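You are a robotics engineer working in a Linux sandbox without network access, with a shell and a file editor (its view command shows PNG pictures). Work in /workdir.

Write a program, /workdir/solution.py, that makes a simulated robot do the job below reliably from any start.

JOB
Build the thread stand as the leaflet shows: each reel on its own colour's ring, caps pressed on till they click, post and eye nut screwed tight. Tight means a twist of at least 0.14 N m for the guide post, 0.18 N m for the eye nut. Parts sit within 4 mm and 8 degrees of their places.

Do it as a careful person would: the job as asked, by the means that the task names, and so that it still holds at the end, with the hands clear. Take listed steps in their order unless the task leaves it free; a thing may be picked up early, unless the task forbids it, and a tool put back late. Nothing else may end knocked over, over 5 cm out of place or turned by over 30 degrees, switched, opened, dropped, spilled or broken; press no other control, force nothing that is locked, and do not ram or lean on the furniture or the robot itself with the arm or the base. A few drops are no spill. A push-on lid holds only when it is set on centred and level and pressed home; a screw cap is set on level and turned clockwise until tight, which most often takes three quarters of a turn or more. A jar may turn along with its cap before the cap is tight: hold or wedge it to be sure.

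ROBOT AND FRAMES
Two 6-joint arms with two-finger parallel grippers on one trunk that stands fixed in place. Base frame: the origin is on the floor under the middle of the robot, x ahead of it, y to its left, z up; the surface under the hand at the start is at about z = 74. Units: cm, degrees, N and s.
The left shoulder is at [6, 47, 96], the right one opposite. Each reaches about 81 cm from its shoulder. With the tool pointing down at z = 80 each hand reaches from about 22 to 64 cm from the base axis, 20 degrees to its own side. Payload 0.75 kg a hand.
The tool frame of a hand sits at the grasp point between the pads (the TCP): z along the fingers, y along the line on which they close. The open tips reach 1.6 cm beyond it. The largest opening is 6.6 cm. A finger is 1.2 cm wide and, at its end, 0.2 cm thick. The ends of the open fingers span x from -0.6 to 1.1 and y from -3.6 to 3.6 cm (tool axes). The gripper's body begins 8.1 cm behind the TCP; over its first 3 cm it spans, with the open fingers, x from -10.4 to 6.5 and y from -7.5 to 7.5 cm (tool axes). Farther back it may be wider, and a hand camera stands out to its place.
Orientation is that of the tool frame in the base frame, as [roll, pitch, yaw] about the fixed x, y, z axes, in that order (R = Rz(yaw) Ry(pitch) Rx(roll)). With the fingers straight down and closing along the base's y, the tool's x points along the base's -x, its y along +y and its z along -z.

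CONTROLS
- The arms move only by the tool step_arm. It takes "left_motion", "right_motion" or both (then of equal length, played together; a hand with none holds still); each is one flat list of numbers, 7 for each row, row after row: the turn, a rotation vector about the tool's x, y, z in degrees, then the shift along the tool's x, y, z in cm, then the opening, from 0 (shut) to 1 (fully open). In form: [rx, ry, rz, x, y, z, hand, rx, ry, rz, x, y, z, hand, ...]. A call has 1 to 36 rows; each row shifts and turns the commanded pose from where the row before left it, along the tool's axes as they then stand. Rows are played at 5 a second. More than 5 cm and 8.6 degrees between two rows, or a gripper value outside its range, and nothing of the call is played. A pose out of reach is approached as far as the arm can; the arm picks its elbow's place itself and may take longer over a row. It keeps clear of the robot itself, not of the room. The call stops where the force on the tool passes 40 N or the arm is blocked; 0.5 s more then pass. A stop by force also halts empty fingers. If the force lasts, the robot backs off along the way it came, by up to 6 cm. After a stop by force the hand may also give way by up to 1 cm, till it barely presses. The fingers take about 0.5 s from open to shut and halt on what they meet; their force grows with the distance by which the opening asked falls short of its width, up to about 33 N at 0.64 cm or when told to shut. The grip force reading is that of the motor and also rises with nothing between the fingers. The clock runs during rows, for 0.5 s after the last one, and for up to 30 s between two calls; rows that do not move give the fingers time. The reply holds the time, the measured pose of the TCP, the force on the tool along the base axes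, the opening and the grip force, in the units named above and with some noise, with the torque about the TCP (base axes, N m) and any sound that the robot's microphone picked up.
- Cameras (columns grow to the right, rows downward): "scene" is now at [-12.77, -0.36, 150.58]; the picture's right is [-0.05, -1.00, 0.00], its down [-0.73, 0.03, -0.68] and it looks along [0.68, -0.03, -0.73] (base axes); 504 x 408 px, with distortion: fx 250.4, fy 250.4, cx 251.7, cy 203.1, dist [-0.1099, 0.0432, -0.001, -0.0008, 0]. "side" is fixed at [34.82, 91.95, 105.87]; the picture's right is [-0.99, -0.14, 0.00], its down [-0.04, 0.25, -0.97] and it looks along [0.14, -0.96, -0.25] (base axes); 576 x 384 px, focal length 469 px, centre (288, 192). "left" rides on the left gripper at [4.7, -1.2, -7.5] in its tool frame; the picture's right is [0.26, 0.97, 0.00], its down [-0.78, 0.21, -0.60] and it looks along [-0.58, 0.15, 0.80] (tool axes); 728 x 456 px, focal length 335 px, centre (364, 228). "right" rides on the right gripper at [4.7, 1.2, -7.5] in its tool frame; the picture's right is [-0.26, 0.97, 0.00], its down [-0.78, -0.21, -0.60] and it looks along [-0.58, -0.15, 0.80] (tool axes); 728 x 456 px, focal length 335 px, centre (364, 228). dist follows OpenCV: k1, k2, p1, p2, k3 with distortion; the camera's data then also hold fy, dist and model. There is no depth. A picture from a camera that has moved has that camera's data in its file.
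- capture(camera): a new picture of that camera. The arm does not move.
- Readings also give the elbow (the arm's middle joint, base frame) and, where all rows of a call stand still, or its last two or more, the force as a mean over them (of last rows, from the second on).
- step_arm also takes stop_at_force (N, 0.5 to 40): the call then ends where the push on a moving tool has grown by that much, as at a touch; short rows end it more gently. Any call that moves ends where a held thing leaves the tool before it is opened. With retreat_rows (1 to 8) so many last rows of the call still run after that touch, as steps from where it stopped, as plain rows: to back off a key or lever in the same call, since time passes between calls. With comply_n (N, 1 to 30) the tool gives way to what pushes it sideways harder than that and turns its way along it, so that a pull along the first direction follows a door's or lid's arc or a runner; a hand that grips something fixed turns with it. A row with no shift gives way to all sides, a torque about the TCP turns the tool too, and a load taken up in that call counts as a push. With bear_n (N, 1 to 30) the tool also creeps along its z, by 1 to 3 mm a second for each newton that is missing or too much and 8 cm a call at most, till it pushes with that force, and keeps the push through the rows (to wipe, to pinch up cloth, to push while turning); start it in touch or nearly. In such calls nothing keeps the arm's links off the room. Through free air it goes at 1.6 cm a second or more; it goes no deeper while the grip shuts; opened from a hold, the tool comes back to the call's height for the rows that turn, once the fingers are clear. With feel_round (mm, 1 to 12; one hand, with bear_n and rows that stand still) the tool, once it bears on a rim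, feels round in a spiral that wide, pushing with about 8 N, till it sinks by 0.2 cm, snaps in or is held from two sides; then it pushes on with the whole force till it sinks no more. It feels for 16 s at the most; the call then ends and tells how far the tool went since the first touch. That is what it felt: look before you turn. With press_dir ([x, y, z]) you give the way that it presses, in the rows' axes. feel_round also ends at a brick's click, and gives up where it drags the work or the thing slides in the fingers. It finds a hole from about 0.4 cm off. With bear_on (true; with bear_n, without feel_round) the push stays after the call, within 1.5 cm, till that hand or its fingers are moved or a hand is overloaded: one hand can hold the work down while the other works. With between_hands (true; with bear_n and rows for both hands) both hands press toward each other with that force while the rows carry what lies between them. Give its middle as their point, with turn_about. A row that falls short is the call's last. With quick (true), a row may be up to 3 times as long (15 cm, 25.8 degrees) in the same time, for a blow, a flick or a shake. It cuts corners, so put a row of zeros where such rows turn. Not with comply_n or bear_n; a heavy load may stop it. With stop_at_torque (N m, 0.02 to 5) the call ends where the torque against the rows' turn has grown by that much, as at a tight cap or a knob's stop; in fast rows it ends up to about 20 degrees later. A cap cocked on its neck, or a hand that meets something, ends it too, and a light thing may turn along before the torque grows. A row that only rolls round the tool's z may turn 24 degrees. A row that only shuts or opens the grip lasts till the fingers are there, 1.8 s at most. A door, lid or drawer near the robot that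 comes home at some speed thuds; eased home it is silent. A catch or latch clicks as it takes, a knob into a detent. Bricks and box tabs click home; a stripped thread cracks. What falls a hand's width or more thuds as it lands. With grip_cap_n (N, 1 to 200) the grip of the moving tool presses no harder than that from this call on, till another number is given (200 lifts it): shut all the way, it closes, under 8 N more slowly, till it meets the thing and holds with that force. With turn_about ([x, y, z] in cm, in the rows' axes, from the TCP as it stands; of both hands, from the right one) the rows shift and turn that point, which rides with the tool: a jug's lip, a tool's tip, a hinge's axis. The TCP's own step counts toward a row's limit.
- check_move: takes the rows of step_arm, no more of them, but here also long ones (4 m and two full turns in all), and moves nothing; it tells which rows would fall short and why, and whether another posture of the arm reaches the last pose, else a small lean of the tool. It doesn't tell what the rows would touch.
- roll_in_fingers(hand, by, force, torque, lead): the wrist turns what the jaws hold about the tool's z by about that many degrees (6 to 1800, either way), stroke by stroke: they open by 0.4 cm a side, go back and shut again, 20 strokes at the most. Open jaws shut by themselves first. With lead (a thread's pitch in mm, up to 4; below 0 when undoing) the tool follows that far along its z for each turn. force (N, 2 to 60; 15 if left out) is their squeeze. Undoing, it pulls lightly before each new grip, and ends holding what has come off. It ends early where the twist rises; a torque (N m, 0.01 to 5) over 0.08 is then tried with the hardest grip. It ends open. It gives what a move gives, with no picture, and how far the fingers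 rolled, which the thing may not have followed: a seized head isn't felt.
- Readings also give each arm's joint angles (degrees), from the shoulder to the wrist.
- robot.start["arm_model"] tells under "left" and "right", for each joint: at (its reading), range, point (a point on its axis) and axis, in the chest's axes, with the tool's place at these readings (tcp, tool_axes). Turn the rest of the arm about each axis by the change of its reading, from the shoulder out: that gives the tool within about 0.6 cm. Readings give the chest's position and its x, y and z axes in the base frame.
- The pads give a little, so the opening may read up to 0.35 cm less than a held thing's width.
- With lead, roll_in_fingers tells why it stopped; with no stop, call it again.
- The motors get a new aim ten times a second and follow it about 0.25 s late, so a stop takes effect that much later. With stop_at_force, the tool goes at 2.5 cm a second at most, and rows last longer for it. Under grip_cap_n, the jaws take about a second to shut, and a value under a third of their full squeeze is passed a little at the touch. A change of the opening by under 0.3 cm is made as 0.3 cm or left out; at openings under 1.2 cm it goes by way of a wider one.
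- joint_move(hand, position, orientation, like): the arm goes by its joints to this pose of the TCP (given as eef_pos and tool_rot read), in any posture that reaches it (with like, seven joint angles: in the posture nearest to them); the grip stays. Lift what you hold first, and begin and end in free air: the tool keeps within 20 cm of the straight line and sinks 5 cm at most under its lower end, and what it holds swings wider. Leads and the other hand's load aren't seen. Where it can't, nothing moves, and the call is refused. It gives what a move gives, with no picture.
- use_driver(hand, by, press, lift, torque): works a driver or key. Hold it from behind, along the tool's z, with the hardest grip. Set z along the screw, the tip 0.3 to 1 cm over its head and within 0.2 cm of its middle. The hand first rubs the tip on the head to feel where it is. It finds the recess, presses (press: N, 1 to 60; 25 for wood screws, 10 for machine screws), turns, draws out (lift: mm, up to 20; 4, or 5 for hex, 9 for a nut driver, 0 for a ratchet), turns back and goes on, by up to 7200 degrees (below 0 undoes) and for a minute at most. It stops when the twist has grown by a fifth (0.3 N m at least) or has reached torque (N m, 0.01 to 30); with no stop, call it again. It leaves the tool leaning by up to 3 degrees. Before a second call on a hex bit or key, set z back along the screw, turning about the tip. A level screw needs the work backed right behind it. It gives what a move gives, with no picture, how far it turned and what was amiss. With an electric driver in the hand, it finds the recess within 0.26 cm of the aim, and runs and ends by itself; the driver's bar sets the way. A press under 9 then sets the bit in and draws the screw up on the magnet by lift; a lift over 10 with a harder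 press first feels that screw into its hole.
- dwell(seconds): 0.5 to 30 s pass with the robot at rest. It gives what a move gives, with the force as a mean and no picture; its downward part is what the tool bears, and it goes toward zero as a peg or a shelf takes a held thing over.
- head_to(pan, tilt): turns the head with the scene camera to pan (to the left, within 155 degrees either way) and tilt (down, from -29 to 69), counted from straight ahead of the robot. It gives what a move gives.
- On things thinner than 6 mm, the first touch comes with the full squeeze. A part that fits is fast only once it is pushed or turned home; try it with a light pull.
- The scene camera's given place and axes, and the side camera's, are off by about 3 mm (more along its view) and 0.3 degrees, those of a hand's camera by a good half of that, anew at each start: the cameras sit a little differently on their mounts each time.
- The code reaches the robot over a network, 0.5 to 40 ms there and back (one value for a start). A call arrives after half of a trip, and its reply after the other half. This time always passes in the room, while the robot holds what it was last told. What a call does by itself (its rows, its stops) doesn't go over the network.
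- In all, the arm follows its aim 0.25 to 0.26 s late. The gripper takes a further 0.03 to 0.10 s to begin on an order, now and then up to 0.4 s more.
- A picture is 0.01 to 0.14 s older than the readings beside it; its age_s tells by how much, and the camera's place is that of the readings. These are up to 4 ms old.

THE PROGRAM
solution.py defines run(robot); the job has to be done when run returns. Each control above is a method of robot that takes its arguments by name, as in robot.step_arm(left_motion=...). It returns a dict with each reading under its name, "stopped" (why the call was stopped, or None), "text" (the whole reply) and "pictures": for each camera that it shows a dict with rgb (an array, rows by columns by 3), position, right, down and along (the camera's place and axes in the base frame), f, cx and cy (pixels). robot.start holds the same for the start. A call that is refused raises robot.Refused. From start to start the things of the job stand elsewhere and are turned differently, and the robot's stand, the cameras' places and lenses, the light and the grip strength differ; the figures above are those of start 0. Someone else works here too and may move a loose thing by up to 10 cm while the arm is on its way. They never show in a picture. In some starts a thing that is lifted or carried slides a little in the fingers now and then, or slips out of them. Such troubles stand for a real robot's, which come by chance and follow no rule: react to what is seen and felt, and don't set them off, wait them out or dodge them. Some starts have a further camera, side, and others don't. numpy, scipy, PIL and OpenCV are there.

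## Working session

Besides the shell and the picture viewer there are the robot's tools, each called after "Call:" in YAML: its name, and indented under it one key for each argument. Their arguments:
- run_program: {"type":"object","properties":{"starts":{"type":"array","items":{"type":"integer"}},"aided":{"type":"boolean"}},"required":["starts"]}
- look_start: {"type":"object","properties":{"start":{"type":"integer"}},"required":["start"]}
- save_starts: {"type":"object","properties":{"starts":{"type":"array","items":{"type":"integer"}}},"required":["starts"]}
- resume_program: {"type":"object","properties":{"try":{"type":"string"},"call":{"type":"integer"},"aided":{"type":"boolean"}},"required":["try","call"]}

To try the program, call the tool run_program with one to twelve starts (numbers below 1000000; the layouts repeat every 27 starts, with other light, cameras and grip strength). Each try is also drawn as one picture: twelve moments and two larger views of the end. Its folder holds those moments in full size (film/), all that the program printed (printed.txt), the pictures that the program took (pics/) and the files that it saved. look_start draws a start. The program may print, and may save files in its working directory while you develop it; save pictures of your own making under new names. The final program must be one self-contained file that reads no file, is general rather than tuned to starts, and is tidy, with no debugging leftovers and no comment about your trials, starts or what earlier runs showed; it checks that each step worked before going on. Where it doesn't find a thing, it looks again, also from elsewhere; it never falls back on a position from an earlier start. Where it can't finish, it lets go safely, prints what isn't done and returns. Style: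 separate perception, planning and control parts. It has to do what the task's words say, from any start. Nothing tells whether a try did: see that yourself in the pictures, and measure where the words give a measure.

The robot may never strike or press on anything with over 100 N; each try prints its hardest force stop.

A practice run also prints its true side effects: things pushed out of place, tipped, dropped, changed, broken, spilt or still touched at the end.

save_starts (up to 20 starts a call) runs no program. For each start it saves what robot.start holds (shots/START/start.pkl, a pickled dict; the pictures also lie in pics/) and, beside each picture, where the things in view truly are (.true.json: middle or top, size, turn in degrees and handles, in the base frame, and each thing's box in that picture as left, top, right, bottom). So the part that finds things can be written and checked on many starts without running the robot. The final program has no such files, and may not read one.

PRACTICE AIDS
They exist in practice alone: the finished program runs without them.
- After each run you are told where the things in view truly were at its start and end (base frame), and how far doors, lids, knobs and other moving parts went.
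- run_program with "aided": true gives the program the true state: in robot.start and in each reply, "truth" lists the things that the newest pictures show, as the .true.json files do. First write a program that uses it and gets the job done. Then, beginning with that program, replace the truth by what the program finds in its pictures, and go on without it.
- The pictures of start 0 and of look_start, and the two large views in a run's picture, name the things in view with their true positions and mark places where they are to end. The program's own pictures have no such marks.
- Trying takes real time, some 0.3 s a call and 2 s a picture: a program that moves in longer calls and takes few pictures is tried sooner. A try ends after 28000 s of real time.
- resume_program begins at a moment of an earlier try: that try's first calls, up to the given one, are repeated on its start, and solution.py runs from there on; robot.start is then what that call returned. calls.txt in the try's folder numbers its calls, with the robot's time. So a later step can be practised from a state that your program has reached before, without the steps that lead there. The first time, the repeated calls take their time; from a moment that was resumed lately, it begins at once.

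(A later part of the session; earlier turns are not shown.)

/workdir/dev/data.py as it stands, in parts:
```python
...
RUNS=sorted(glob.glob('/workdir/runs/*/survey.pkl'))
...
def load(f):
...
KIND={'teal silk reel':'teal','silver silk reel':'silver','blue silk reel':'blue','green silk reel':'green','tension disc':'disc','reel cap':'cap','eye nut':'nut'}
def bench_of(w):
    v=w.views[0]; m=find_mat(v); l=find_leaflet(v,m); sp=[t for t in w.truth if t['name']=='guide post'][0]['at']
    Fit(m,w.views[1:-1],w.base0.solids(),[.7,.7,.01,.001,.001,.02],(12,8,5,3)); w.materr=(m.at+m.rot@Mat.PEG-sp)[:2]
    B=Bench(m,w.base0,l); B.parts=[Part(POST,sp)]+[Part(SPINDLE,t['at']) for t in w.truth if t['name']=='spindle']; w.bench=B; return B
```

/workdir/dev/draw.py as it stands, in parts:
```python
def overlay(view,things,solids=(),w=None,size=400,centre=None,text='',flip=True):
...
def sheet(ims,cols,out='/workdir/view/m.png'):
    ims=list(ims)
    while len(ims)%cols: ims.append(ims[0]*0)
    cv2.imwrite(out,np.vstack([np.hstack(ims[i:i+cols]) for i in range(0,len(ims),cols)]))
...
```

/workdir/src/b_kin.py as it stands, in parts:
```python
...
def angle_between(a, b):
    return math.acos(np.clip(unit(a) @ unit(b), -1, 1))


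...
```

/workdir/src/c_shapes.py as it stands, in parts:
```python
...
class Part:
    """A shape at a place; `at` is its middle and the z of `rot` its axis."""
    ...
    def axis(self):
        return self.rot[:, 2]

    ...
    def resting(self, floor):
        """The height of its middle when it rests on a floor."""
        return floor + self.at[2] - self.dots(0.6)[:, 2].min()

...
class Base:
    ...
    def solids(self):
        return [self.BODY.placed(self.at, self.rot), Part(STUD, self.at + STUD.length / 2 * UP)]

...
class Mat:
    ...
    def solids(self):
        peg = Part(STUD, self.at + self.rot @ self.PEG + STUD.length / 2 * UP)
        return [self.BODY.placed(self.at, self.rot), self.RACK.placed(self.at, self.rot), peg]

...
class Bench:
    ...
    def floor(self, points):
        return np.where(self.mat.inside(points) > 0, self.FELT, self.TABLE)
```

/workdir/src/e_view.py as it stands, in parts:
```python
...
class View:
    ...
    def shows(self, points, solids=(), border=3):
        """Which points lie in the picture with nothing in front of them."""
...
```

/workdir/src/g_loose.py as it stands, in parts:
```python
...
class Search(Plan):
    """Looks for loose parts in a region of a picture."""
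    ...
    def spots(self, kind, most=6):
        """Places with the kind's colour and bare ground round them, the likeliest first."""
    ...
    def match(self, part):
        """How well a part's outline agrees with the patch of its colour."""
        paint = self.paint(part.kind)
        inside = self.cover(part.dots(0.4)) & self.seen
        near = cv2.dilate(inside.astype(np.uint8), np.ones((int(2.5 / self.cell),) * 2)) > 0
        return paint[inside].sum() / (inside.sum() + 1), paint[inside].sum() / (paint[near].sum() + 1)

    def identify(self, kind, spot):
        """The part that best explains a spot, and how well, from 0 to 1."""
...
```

```bash
cd /workdir; cat src/m_hand.py src/p_job.py; cat solution.py dev/lib.py dev/data.py dev/draw.py
```

```text
# =============================================================================
# Control
# =============================================================================

class Hand:
    """Moves one arm so that the real tool, not the read one, gets where it is sent."""

    FRICTION = np.radians([0.2, 0.6, 0.55, 0.3, 0.15, 0.4])   # how far a moving joint trails its aim
    STIFFNESS = np.array([43, 265, 227, 10.4, 37, 10.4])       # N m per radian

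    def __init__(self, robot, side):
        self.robot, self.side = robot, side
        self.chain = Chain(robot.start, side)
        self.sag = np.zeros(6)          # aim minus reading, friction apart
        self.held = None                # the part between the fingers, in the tool frame
        self.sounds = ""
        self.take(robot.start, rebase=True)
        self.opening = self.width

    @property
    def width(self):
        return self.reply[self.side + "_grip_width"]

    @property
    def force(self):
        return np.array(self.reply.get(self.side + "_mean force", self.reply[self.side + "_ft_force"]))

    def pose(self):
        return self.chain.pose(self.q)

    def solids(self):
        """The whole arm, roughly."""
        elbow, wrist, _, _ = self.chain.ideal_links(self.q + self.chain.error[:6])
        hand = [block.placed(*self.pose()) for block in Gripper.fingers(self.width) + Gripper.BODY]
        return [link(self.chain.shoulder, elbow, 7), link(elbow, wrist, 5), *hand]

    def take(self, reply, rebase=False):
        """Take in a reply's readings; after a stop the aim starts anew from them."""
        self.reply = reply
        self.sounds += " ".join(line for line in reply["text"].splitlines() if line.startswith("heard"))
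        self.q = self.chain.ideal_joints(*tool_reading(reply, self.side))
        if rebase or reply["stopped"] or "out of reach" in reply["text"]:
            self.goal = self.q.copy()   # where the joints should be
            self.aim = self.q.copy()    # what the motors are told
            self.way = np.zeros(6)      # the way each joint moved last
            return False
        return True

    def look(self):
        picture = self.robot.capture(camera=self.side)["pictures"][self.side]
        R = picture_axes(picture) @ self.chain.eye_rot.T
        self.q = self.chain.ideal_joints(picture["position"] - R @ self.chain.eye_at, R)
        return View(picture, *self.chain.eye(self.q), [f.placed(*self.pose()) for f in Gripper.fingers(self.width)])

    def play(self, aims, rest=0, **options):
        """One row for each aim, more where a row would be too long.  True if all ran."""
        opening = min(1.0, max(0.0, self.opening / Gripper.WIDEST))
        rows, after = [], []
        p0, R0 = self.chain.ideal_pose(self.aim)
        for aim in aims:
            p1, R1 = self.chain.ideal_pose(aim)
            turn = log_rot(R0.T @ R1)
            n = int(max(np.linalg.norm(p1 - p0) / 4.8, np.degrees(np.linalg.norm(turn)) / 8.4)) + 1
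            for k in range(n):
                shift = (R0 @ exp_rot(turn * k / n)).T @ (p1 - p0) / n
                rows.append([*np.degrees(turn / n), *shift, opening])
                after.append(aim)
            p0, R0 = p1, R1
        rows += [[0, 0, 0, 0, 0, 0, opening]] * rest
        after += [after[-1] if after else self.aim] * rest
        calls = math.ceil(len(rows) / 36)
        for batch in np.array_split(np.arange(len(rows)), calls):
            motion = [float(v) for k in batch for v in rows[k]]
            reply = self.robot.step_arm(**{self.side + "_motion": motion}, **options)
            self.aim = after[batch[-1]].copy()
            if not self.take(reply):
                return False
        return True

    def follow(self, path, rest=1, free=True, **options):
        """Go through these joint vectors, leading each joint by its friction."""
        aims, moved = [], np.zeros(6)
        for q in path:
            step = q - self.goal
            moved = np.where(step * moved >= 0, moved + step, step)
            self.way = np.clip(self.way + step / np.radians(0.05), -1, 1)
            self.goal = q.copy()
            aims.append(q + self.sag + self.FRICTION * self.way)
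        done = self.play(aims, rest, **options)
        if done and free:
            sure = np.abs(moved) > np.radians(1.0)
            self.sag += np.clip(self.goal - self.q, -0.02, 0.02) * np.where(sure, 0.7, 0.0)
        return done

    def travel(self, room, q, margin=1.5):
        """Go to these joints over whatever is in the way."""
        legs = route(self.chain, room, self.goal, q, max(self.opening, self.width), self.held, margin)
        if legs is None:
            return False
        legs = [leg for leg in legs if np.abs(leg[-1] - leg[0]).max() > 1e-3]
        return not legs or self.follow(np.vstack(legs))

    def line(self, p, R=None, step=2.5, **options):
        """Straight line of the TCP, `step` cm a row."""
        p0, R0 = self.chain.pose(self.goal)
        turn = log_rot(R0.T @ (R0 if R is None else R))
        n = int(max(np.linalg.norm(p - p0) / step, np.degrees(np.linalg.norm(turn)) / 7)) + 1
        t = np.arange(1, n + 1)[:, None] / n
        return self.follow(self.chain.solve(p0 + (p - p0) * t, R0 @ exp_rot(turn * t)), **options)

    def trim(self, p, R, point=None, tolerance=0.06, height=0.15, tries=6):
        """Bring a point of the tool (tool axes) to where it is at the pose p, R.
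        The big joints stick and slip, so the last millimetres are left to the small ones."""
        point = np.zeros(3) if point is None else point
        weight = np.array([1, 1, tolerance / height, 1.5, 1.5, 1.0])
        for _ in range(tries):
            now, Rn = self.pose()
            at = now + Rn @ point
            miss = np.r_[p + R @ point - at, log_rot(R @ Rn.T)]
            if np.hypot(*miss[:2]) < tolerance and abs(miss[2]) < height and np.linalg.norm(miss[3:]) < 0.03:
                return True
            J = self.chain.jacobian(self.q, at) * weight[:, None]
            for used in ([0, 3, 4, 5], [0, 1, 3, 4, 5], [0, 2, 3, 4, 5], [0, 1, 2, 3, 4, 5]):
                step = np.zeros(6)
                step[used] = np.linalg.solve(J[:, used].T @ J[:, used] + np.eye(len(used)), J[:, used].T @ (miss * weight))
                left = miss - J @ step / weight
                if np.hypot(*left[:2]) < tolerance / 2 and abs(left[2]) < 0.8 * height and np.linalg.norm(left[3:]) < 0.025:
                    break
            way = np.clip(step / np.radians(0.05), -1, 1)
            self.goal, self.way = self.q + step, way
            before = self.q
            if not self.play([self.goal + self.sag + self.FRICTION * way], 1):
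                return False
            self.sag += np.clip(step - (self.q - before), -0.01, 0.01) * 0.6 * np.abs(way)
        return False

    def grip(self, opening, **options):
        self.opening = opening
        self.play([], 4, **options)
        return self.width


# =============================================================================
# The job
# =============================================================================

class Trouble(Exception):
    """A step didn't work."""


class Worker:
    """Both hands, and what they know of the bench."""

    def __init__(self, robot):
        self.robot = robot
        self.hands = [Hand(robot, side) for side in SIDES]
        self.calibration = Calibration({hand.side: hand.chain for hand in self.hands})
        self.bench = None

    # ---- moving about

    def room(self, *without):
        return Room(self.bench.solids(*without))

    def parked(self, hand):
        return hand.chain.ideal_joints(hand.chain.shoulder * [1, 1.08, 1] + [25, 0, 8], tool_rot(0.0, 0.0))

    def park(self, hand):
        if np.abs(hand.goal - self.parked(hand)).max() > 0.05:
            self.move(hand, self.parked(hand), alone=False)

    def move(self, hand, q, room=None, margin=1.5, alone=True):
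        for other in self.hands:
            if alone and other is not hand:
                self.park(other)
        if not hand.travel(room or self.room(), q, margin):
            raise Trouble(f"the {hand.side} hand found no free way")

    # ---- looking

    def overview(self):
        picture = self.robot.capture(camera="scene")["pictures"]["scene"]
        return View(picture, picture["position"], picture_axes(picture), [s for h in self.hands for s in h.solids()])

    def find_bench(self):
        for hand in self.hands:
            up = rising(hand.chain, hand.goal, max(0.0, 106 - hand.pose()[0][2]), 2.0)
            hand.opening = Gripper.WIDEST
            hand.follow(np.vstack([up, between(hand.chain, up[-1], self.parked(hand))]))
        for pan, tilt in ((0, 50), (12, 44), (-12, 56)):
            self.robot.head_to(pan=pan, tilt=tilt)
            view = self.overview()
            mat, base = find_mat(view), find_base(view, WORK_MIDDLE, WORK_HALF)
            if mat and base:
                Fit(base, [view], [], [0.5, 0.5, 0.01, 0.001, 0.001, 0.05], (4, 3))
                self.bench = Bench(mat, base, find_leaflet(view, mat))
                self.bench.parts = ([Part(SPINDLE, mat.at + mat.rot @ foot + SPINDLE.length / 2 * UP) for foot in Mat.SPINDLES]
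                                    + [Part(POST, mat.at + mat.rot @ Mat.PEG + POST.length / 2 * UP)])
                return view
        raise Trouble("the kit isn't to be seen")

    def sight_base(self, hand, view, doubt):
        """Fit the base's rings in a hand's picture; `doubt` is how far off it may seem to be."""
        base = self.bench.base
        yaw = math.atan2(base.rot[1, 0], base.rot[0, 0])
        seen = find_base(view, base.at[:2], (10 + doubt, 10 + doubt), np.arange(-doubt, doubt + 0.1, 1.0),
                         yaw + np.radians(np.arange(-2 * doubt, 2 * doubt + 1, 3)))
        if seen is None:
            return None
        fit = Fit(seen, [view], self.bench.parts, [2, 2, 2, 0.1, 0.1, 0.1], (10, 7, 5, 3, 2, 2))
        return fit if fit.support > 0.6 and fit.count > 150 else None

    def calibrate(self, hand, count):
        """Look at the base from postures that differ widely, the first ones from well above it."""
        for distances, margin, doubt, views in (((32, 38), 7, 6, 2), ((20, 26, 32), 3, 2, count)):
            room = self.room()
            choices = viewpoints(hand.chain, room, self.bench.base.at, distances, margin)
            choices = choices[np.abs(choices[:, 3]) < 1.5]
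            tour = unlike(choices, hand.goal, views) if doubt < 6 else choices[np.argsort(effort(hand.goal, choices))[:12:6]]
            for q in tour:
                self.move(hand, q, room, margin)
                view = hand.look()
                fit = self.sight_base(hand, view, doubt)
                self.note(hand, view, fit)
                if fit:
                    self.calibration.add(hand.side, hand.q, view, fit)
                    self.bench.base = self.calibration.base
exec(open('/workdir/dev/lib.py').read())
class Rec:
    def __init__(s,robot): s.r=robot; s.start=robot.start; s.Refused=robot.Refused; s.n=0; s.truth=None
    def __getattr__(s,n):
        def f(**k):
            r=getattr(s.r,n)(**k); s.n+=1
            if n!='capture':
                s.time=r['time']
                x=[l for l in r['text'].split('\n') if not l.startswith(('left_','right_','chest','head','time','left joints','right joints'))]
                if x or r['stopped']: print('   #%d'%s.n,n,r['stopped'],str(x)[:200])
            else: s.pic=r['pictures'][k['camera']]
            s.truth=r.get('truth') or s.truth
            return r
        return f
def run(robot):
    r=Rec(robot); w=Worker(r); out=[]; sup=[]
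    def note(hand,view,fit,tag='cal'):
        out.append(dict(n=r.n,tag=tag,side=hand.side if hand else 'scene',q=hand and hand.q,width=hand and hand.width,pic={k:v for k,v in r.pic.items() if k!='rgb'}))
        if tag=='cal': sup.append(fit and int(fit.support*100))
    w.note=note
    v=w.find_bench(); note(None,v,None,'scene'); truth=r.dwell(seconds=0.5)['truth']; first=(w.bench.base.at,w.bench.base.rot,w.bench.mat.at,w.bench.mat.rot)
    w.calibration.add_place(w.bench.base,0.6)
    known={}
    for t in truth: known[tuple(t['centre'])]=t
    for h in w.hands:
        w.calibrate(h,7); t1=r.time
        sg=1 if h.side=='left' else -1; room=w.room()
        pts=[(V(*t['centre']),(19,)) for t in truth if t['centre'][1]*sg>-2*sg*0 and t['name'] not in('thread stand base','spindle')]+[(V(58,22*sg,76),(30,)),(V(62,38*sg,76),(30,)),(V(36,15*sg,76),(30,))]
        while pts:
            C=[viewpoints(h.chain,room,p,d+(d[0]+5,),2.5,(-15,0,15,30)) for p,d in pts]
            E=[effort(h.goal,c).min() if len(c) else 99 for c in C]; i=int(np.argmin(E)); p,d=pts.pop(i)
            if E[i]==99: print('no view',p); continue
            w.move(h,C[i][effort(h.goal,C[i]).argmin()],room); note(h,h.look(),None,'look' if d[0]<25 else 'sweep')
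    w.park(h); note(None,w.overview(),None,'scene'); truth2=r.dwell(seconds=0.5)['truth']
    print(sup,np.round(np.median(np.abs(w.calibration.misses(w.calibration.values)[37:])),2),r.time)
    pickle.dump(dict(views=out,truth=truth,truth2=truth2,first=first,values=w.calibration.values,sight=w.calibration.sightings,start={k:({c:{a:b for a,b in p.items() if a!='rgb'} for c,p in v.items()} if k=='pictures' else v) for k,v in robot.start.items()}),open('survey.pkl','wb'))
import glob, sys, pickle, time, os
for _f in sorted(glob.glob('/workdir/src/[a-z]_*.py')): exec(compile(open(_f).read(),_f,'exec'))
np.set_printoptions(precision=2,suppress=True,linewidth=200)
rad=np.radians; deg=np.degrees
exec(open('/workdir/dev/draw.py').read())
exec(open('/workdir/dev/lib.py').read())
from PIL import Image
RUNS=sorted(glob.glob('/workdir/runs/*/survey.pkl'))
class Fake:
    def __init__(s,start): s.start=start
def load(f):
    D=pickle.load(open(f,'rb')); d=os.path.dirname(f); w=Worker(Fake(D['start']))
    for h,e in zip(w.hands,D['values'][:34].reshape(2,17)): h.chain.error=e; h.q=w.parked(h)
    H={h.side:h for h in w.hands}; VS=[]
    for v,png in zip(D['views'],[x for x in sorted(glob.glob(d+'/pics/*.png')) if '/000_' not in x]):
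        p=dict(v['pic']); p['rgb']=np.array(Image.open(png).convert('RGB'))
        if v['side']=='scene': x=View(p,p['position'],picture_axes(p),[s for h in w.hands for s in h.solids()])
        else: c=H[v['side']].chain; x=View(p,*c.eye(v['q']),[f.placed(*c.pose(v['q'])) for f in Gripper.fingers(v['width'])])
        x.tag=v['tag']; x.side=v['side']; x.n=v['n']; VS.append(x)
    x,y,a=D['values'][-3:]; base=Base([x,y,Bench.BASE_TOP],rot_z(a)); T=D['truth']
    tb=[t for t in T if t['name']=='thread stand base'][0]; da=(a-rad(tb['yaw']+90)+np.pi)%(2*np.pi)-np.pi
    for t in T: t['at']=np.r_[base.at[:2],0]+rot_z(da)@(np.array(t['centre'])-np.r_[tb['centre'][:2],0])
    w.name=d.split('start')[-1]; w.truth=T; w.views=VS; w.base0=base; w.D=D
    return w
KIND={'teal silk reel':'teal','silver silk reel':'silver','blue silk reel':'blue','green silk reel':'green','tension disc':'disc','reel cap':'cap','eye nut':'nut'}
def bench_of(w):
    v=w.views[0]; m=find_mat(v); l=find_leaflet(v,m); sp=[t for t in w.truth if t['name']=='guide post'][0]['at']
    Fit(m,w.views[1:-1],w.base0.solids(),[.7,.7,.01,.001,.001,.02],(12,8,5,3)); w.materr=(m.at+m.rot@Mat.PEG-sp)[:2]
    B=Bench(m,w.base0,l); B.parts=[Part(POST,sp)]+[Part(SPINDLE,t['at']) for t in w.truth if t['name']=='spindle']; w.bench=B; return B
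def overlay(view,things,solids=(),w=None,size=400,centre=None,text='',flip=True):
    c=view.project(things[0].at if centre is None else centre)
    if w is None:
        t=things[0]; w=int((np.hypot(t.shape.radius,t.shape.length/2) if hasattr(t,'shape') else 9)*1.25*view.focal/np.linalg.norm(t.at-view.at))+4
    k=size/(2*w); M=np.array([[k,0,size/2-k*c[0]],[0,k,size/2-k*c[1]]])
    if flip: M=np.array([[-k,0,size/2+k*c[0]],[0,-k,size/2+k*c[1]]])
    im=cv2.warpAffine(view.rgb,M,(size,size),flags=cv2.INTER_CUBIC)[...,::-1].copy()
    for t in things:
        p,_=t.lines(view.at,3*np.linalg.norm(t.at-view.at)/view.focal); p=p[view.shows(p,solids)]
        for u in view.project(p)@M[:,:2].T+M[:,2]: cv2.circle(im,tuple(np.round(u*16).astype(int)),14,(255,0,255),-1,cv2.LINE_AA,4)
    for i,l in enumerate(text.split('\n')): cv2.putText(im,l,(3,13+13*i),0,0.42,(0,255,255))
    return im
def sheet(ims,cols,out='/workdir/view/m.png'):
    ims=list(ims)
    while len(ims)%cols: ims.append(ims[0]*0)
    cv2.imwrite(out,np.vstack([np.hstack(ims[i:i+cols]) for i in range(0,len(ims),cols)]))
V=lambda *a: np.array(a,float)
```

```bash
cd /workdir; cat dev/t5.py; ls runs; cat dev/exp.py
```

```text
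exec(open('/workdir/dev/data.py').read())
for f in RUNS:
    w=load(f); B=bench_of(w); t0=time.time(); S=Search(w.views[0],B,B.solids(),WORK_MIDDLE,WORK_HALF,0.3); o=[]
    for k in KINDS:
        T=[t['at'] for t in w.truth if KIND.get(t['name'])==k]; sp=S.spots(k)
        o.append(k[:3]+':'+' '.join(('%.2f'%v)[1:]+('' if min([np.linalg.norm((a-t)[:2]) for t in T]+[9])<2 else '!') for v,a in sp))
    print(w.name,w.materr,round(time.time()-t0,1),' | '.join(o))
003_start0
004_start0
004_start27
004_start54
004_start81
005_start54
006_start54
007_start27
007_start54
007_start81
008_start0
008_start54
008_start81
009_start54
010_start1
010_start16
010_start9
011_start113
011_start118
011_start121
011_start123
011_start125
011_start127
011_start128
011_start129
011_start133
exec(open('/workdir/dev/lib.py').read())
class Log:
    def __init__(s,robot):
        s.r=robot; s.start=robot.start; s.Refused=robot.Refused; s.log=[]; s.last=robot.start
    def __getattr__(s,n):
        def f(**k):
            r=getattr(s.r,n)(**k); s.log.append((n,k,{a:b for a,b in r.items() if a!='pictures'}))
            if n!='capture':
                s.last=r
                x=[l for l in r['text'].split('\n') if not l.startswith(('left_','right_','chest','head','time','left joints','right joints'))]
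                if x or r['stopped']: print('   #%d'%len(s.log),n,r['stopped'],x)
            return r
        return f
def setup(robot,s=54):
    cal=pickle.load(open('/workdir/dev/cal0.pkl','rb')); r=Log(robot)
    st0=pickle.load(open(f'/workdir/runs/004_start{s}/log.pkl','rb'))[0][2]
    now=r.start; r.start=st0
    H={h:Hand(r,h) for h in SIDES}
    for h in SIDES: H[h].chain.error=cal[s,h].copy(); H[h].chain.error[8]+=0.3; H[h].take(now,rebase=True); H[h].opening=H[h].width
    return r,H['left'],H['right']
def T(az,lean): return tool_rot(rad(az),rad(lean))
def V(*a): return np.array(a,float)
def truth(r,name,cam='scene'):
    t=r.capture(camera=cam); t=t.get('truth') or r.dwell(seconds=0.5)['truth']
    return [(x['name'],x['centre'],x['yaw'],x['tilt']) for x in t if name in x['name']]
G=V(0.45,0,1.1)
def at(h,pt,R,step=3.0,trim=False,off=G,**k):
    ok=h.line(pt-R@off,R,step,**k)
    if trim: h.trim(pt-R@off,R,off,tolerance=0.1,height=0.12,tries=4)
    return ok
def gp(h,off=G):
    p,R=h.pose(); return p+R@off
def which(robot):
    for s in(0,27,54,81):
        if np.allclose(pickle.load(open(f'/workdir/runs/004_start{s}/log.pkl','rb'))[0][2]['left_eef_pos'],robot.start['left_eef_pos'],atol=0.05): return s
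def pick(h,pt,R,w,up=4):
    h.opening=w; at(h,pt+up*UP,R); at(h,pt,R,1.0,trim=True); print('pick at',gp(h)-pt,'width',h.grip(0),h.reply[h.side+'_gripper_force'])
def put(h,pt,R,w,up=3):
    at(h,pt+up*UP,R); at(h,pt+0.3*UP,R,1.0,trim=True); at(h,pt-0.1*UP,R,0.2,free=False); print('put at',gp(h)-pt,h.force); h.grip(w); at(h,pt+4*UP,R,1.0)
def drag(h,pts,R):
    pick(h,pts[0],R,2.5)
    for p in pts[1:]: at(h,p,R,0.6,free=False); print('drag',gp(h)-p,h.force,h.width)
    h.grip(2.5); at(h,gp(h)+6*UP,R,1.5)
def feel(r,h,n,mm=4):
    R=h.pose()[1]; t=r.last['time']; a=gp(h)
    h.take(r.step_arm(**{h.side+'_motion':[0,0,0,0,0,0,0]*3},bear_n=n,feel_round=mm,press_dir=[float(v) for v in R.T@-UP]),True)
    print('  feel',round(h.reply['time']-t,1),gp(h)-a,h.force,h.width)
def shove(r,h,F):
    J=h.chain.jacobian(h.q,gp(h)); q=h.q.copy()
    for f in F:
        h.play([q+h.sag+(J[:3].T@V(0,0,-f))/100/h.STIFFNESS+h.FRICTION*V(0,1,1,0,0,0)],1); print('  shove',f,gp(h),h.force)
    h.goal=h.q.copy()
```

View /workdir/start0/pics/000_scene.png

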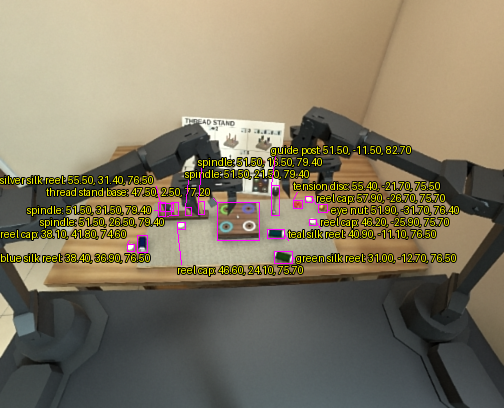

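```bash
cd /workdir; cat > dev/t6.py <<'EOF'
exec(open('/workdir/dev/data.py').read())
ims=[]
for f in [RUNS[int(i)] for i in sys.argv[1].split(',')]:
    w=load(f); B=bench_of(w)
    for t in w.truth:
        k=KIND.get(t['name'])
        if not k: continue
        vs=[v for v in w.views if v.tag=='look' and v.shows(t['at'][None],border=40)[0]]
        if not vs: print(w.name,k,'no view'); continue
        v=min(vs,key=lambda v:angle_between(t['at']-v.at,v.rot[:,2])*10+np.linalg.norm(v.at-t['at']))
        t0=time.time(); S=Search(v,B,B.solids(),t['at'][:2]+np.random.randn(2)*0.7,(8,8),0.15); sp=S.spots(k)
        sp=[s for s in sp if np.linalg.norm((s[1]-t['at'])[:2])<3]
        if not sp: print(w.name,k,'no spot'); ims.append(overlay(v,[Part(KINDS[k][0],t['at'])],size=200,text='NO SPOT')); continue
        sc,p=S.identify(k,sp[0][1]); tilt=deg(math.acos(p.axis[2]))
        print(w.name,k,'%.2f %.2f'%(sp[0][0],sc),p.at-t['at'],'tilt %.0f/%.0f'%(tilt,t['tilt']),'rest %.2f'%(p.at[2]-p.resting(B.floor(p.at))),'%.1fs'%(time.time()-t0))
        ims.append(overlay(v,[p],B.solids(),size=200,text='%s %s %.2f\n%.0f/%.0f'%(w.name,k,sc,tilt,t['tilt'])))
sheet(ims,8)
EOF
python dev/t6.py 0,1,2,3
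```

```text
1 teal 0.98 0.85 [ 0.01 -0.04 -0.17] tilt 90/90 rest -0.13 0.3s
1 silver 0.87 0.58 [-0.02  0.22 -0.12] tilt 96/90 rest -0.30 0.3s
1 blue 0.98 0.80 [-0.31  0.31 -0.35] tilt 89/90 rest -0.35 0.3s
1 green 0.98 0.89 [ 0.1   0.08 -0.1 ] tilt 90/90 rest -0.07 0.3s
1 disc 0.94 0.76 [ 0.23 -0.31 -0.28] tilt 0/0 rest -0.34 0.3s
1 cap 0.93 0.75 [-0.05  0.01 -0.09] tilt 1/0 rest -0.06 0.4s
1 cap 0.98 0.79 [-0.02  0.01 -0.08] tilt 1/0 rest -0.05 0.3s
1 cap 0.94 0.78 [-0.05  0.01 -0.18] tilt 6/0 rest -0.25 0.3s
1 cap 0.96 0.80 [ 0.05 -0.01 -0.1 ] tilt 2/0 rest -0.08 0.3s
1 nut 0.72 0.50 [0.06 0.01 0.05] tilt 92/90 rest 0.15 0.5s
16 teal 0.99 0.91 [-0.35 -0.19 -0.1 ] tilt 90/90 rest -0.06 0.3s
16 silver 0.68 0.73 [-0.09 -0.17  0.02] tilt 90/90 rest 0.08 0.3s
16 blue 0.97 0.85 [ 0.05 -0.02 -0.29] tilt 88/90 rest -0.30 0.3s
16 green 0.99 0.90 [-0.62 -0.41 -0.16] tilt 90/90 rest -0.12 0.3s
16 disc 0.70 0.84 [-0.38 -0.2  -0.2 ] tilt 1/0 rest -0.29 0.3s
16 cap 0.97 0.85 [-0.33 -0.04  0.12] tilt 3/0 rest 0.11 0.3s
16 cap 0.98 0.84 [ 0.06  0.08 -0.26] tilt 1/0 rest -0.23 0.3s
16 cap 0.91 0.51 [-0.58 -0.11 -0.22] tilt 7/0 rest -0.30 0.5s
16 cap 0.98 0.85 [-0.78 -0.11 -0.26] tilt 1/0 rest -0.24 0.4s
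16 nut 0.69 0.67 [-0.77 -0.07 -0.11] tilt 91/90 rest -0.02 0.5s
9 teal 0.97 0.80 [-0.26 -0.06  0.02] tilt 109/71 rest 0.01 0.4s
9 silver 0.92 0.90 [-0.01  0.1  -0.09] tilt 91/90 rest -0.06 0.3s
9 blue 0.98 0.65 [ 0.46 -0.08 -0.15] tilt 85/90 rest -0.28 0.4s
9 green 1.00 0.45 [ 0.2  -0.3  -0.31] tilt 110/64 rest -0.15 0.3s
9 disc 0.69 0.80 [-0.01 -0.19 -0.12] tilt 1/0 rest -0.20 0.3s
9 cap 0.80 0.73 [ 0.21 -0.1  -0.19] tilt 1/0 rest -0.17 0.4s
9 cap 0.80 0.80 [ 0.25  0.06 -0.13] tilt 2/0 rest -0.13 0.3s
9 cap 0.86 0.80 [-0.31 -0.02 -0.06] tilt 1/180 rest -0.03 0.3s
9 cap 0.98 0.68 [-0.27 -0.03 -0.18] tilt 1/0 rest -0.14 0.4s
9 nut 0.80 0.61 [-0.19 -0.1  -0.09] tilt 94/90 rest 0.02 0.5s
113 teal 0.99 0.87 [-0.02  0.02 -0.17] tilt 90/90 rest -0.11 0.3s
113 silver 0.85 0.85 [-0.01 -0.01 -0.03] tilt 92/90 rest -0.05 0.3s
113 blue 0.98 0.84 [ 0.07 -0.06 -0.28] tilt 92/90 rest -0.28 0.3s
113 green 0.46 0.16 [ 1.27  0.03 -0.48] tilt 97/90 rest -0.67 0.3s
113 disc 0.46 0.81 [-0.03  0.01 -0.19] tilt 2/0 rest -0.30 0.3s
113 cap 0.70 0.51 [-0.01 -0.02 -0.11] tilt 1/0 rest -0.08 0.4s
113 cap 0.89 0.87 [ 0.09 -0.08 -0.09] tilt 11/0 rest -0.26 0.4s
113 cap 0.63 0.57 [-0.01  0.04 -0.05] tilt 1/0 rest -0.01 0.3s
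113 cap 0.72 0.78 [-0.07 -0.04 -0.05] tilt 1/0 rest -0.02 0.3s
113 nut 0.66 0.56 [-0.14 -0.04 -0.26] tilt 114/115 rest -0.34 0.5s
```

View /workdir/view/m.png

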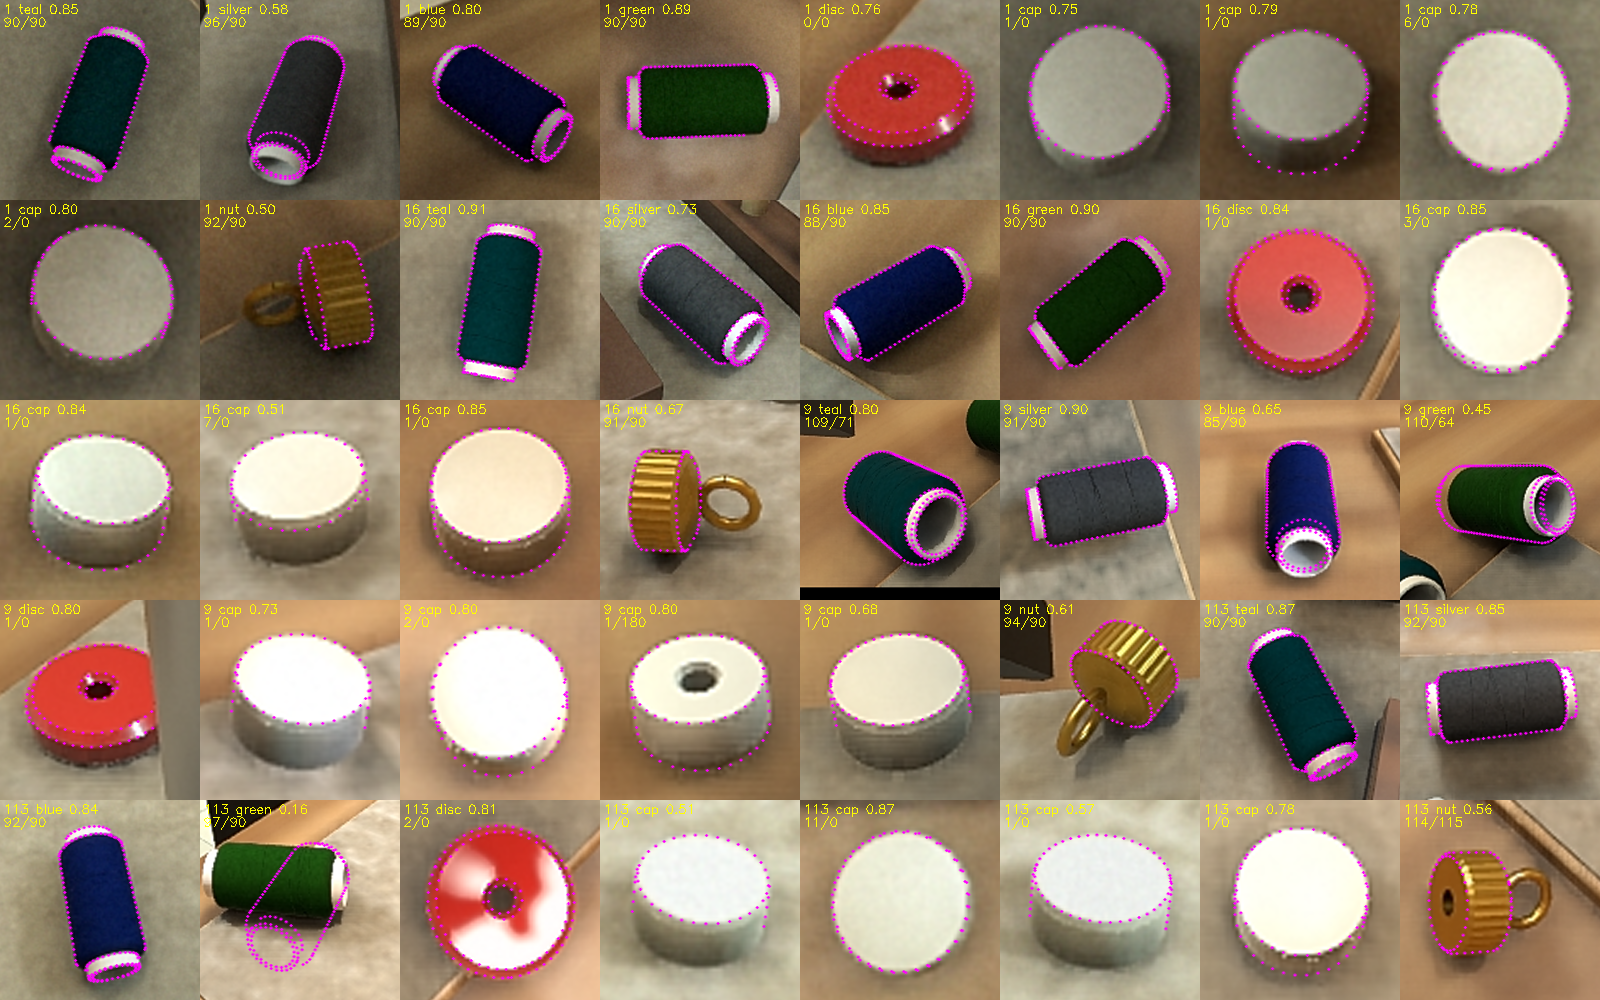

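```bash
cd /workdir; python dev/t6.py 4,5,6,7,8,9,10,11 > /tmp/o.txt; python - <<'EOF'
import re
for l in open('/tmp/o.txt'):
    m=re.match(r'(\d+) (\w+) (\S+) (\S+) \[(.*)\] tilt (\d+)/(\d+)',l)
    if not m: print(l.strip()); continue
    e=[float(x) for x in m[5].split()]; t=abs(int(m[6])-int(m[7])); t2=abs(180-int(m[6])-int(m[7]))
    if float(m[4])<0.5 or max(map(abs,e))>0.4 or min(t,t2)>7 or float(m[3])<0.5: print(l.strip())
EOF
python -c "
import cv2; im=cv2.imread('/workdir/view/m.png'); im=cv2.resize(im,None,fx=0.75,fy=0.75,interpolation=cv2.INTER_AREA); cv2.imwrite('/workdir/view/m.png',im)"
```

```text
118 blue 0.98 0.61 [ 0.55  0.26 -0.18] tilt 95/90 rest -0.32 0.3s
118 cap 0.43 0.27 [-0.3   0.18  0.65] tilt 102/0 rest -0.03 0.3s
118 cap 0.82 0.78 [ 0.45  0.04 -0.02] tilt 2/180 rest -0.01 0.4s
118 cap 0.72 0.66 [ 0.03 -0.15  0.4 ] tilt 37/0 rest -0.14 0.3s
118 nut 0.75 0.61 [-0.41  0.03 -0.66] tilt 68/70 rest -0.66 0.8s
121 green 0.98 0.43 [ 0.69  0.64 -0.11] tilt 85/90 rest -0.24 0.3s
121 nut 0.64 0.57 [-0.09 -0.12  0.25] tilt 65/90 rest -0.19 0.4s
123 nut 0.62 0.39 [-0.92 -1.18 -0.13] tilt 62/90 rest -0.59 0.5s
125 nut 0.63 0.49 [-0.16 -0.16 -0.19] tilt 6/0 rest -0.26 0.8s
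127 silver 0.89 0.45 [0.61 0.54 0.1 ] tilt 83/90 rest -0.10 0.4s
127 green 0.98 0.50 [-0.82 -0.   -0.31] tilt 85/70 rest 0.25 0.5s
127 cap 0.86 0.64 [-0.05  0.01 -0.01] tilt 10/0 rest -0.15 0.6s
127 nut 0.60 0.62 [-0.06 -0.02 -0.41] tilt 90/90 rest -0.33 0.9s
128 teal 0.99 0.64 [-0.27  0.03 -0.48] tilt 101/90 rest -0.83 0.5s
128 silver 0.78 0.43 [ 0.49 -0.3  -0.13] tilt 80/90 rest -0.45 0.5s
128 green 1.00 0.79 [-0.27  0.01 -0.46] tilt 86/90 rest -0.57 0.5s
128 cap 0.47 0.77 [-0.09 -0.27  0.66] tilt 24/35 rest 0.87 0.6s
129 silver 0.94 0.66 [-0.05 -0.07 -0.43] tilt 86/90 rest -0.51 0.5s
129 blue 1.00 0.56 [-0.03 -0.09 -0.16] tilt 79/90 rest -0.52 0.5s
129 green 0.99 0.69 [-0.34  0.14 -0.42] tilt 94/90 rest -0.50 0.4s
129 cap 0.32 0.19 [-0.82 -0.8  -0.16] tilt 84/44 rest -1.32 0.3s
129 cap no spot
129 cap 0.98 0.86 [-0.11 -0.06  0.12] tilt 10/0 rest -0.03 0.4s
129 nut 0.54 0.64 [-0.27  0.06 -0.97] tilt 98/90 rest -0.84 0.5s
133 silver 0.47 0.80 [-0.13  0.04 -0.19] tilt 89/90 rest -0.17 0.4s
133 cap 0.96 0.87 [-0.12  0.01 -0.08] tilt 10/0 rest -0.23 0.3s
133 cap no spot
133 nut 0.61 0.63 [-0.22 -0.18 -0.6 ] tilt 84/81 rest -0.46 0.5s
```

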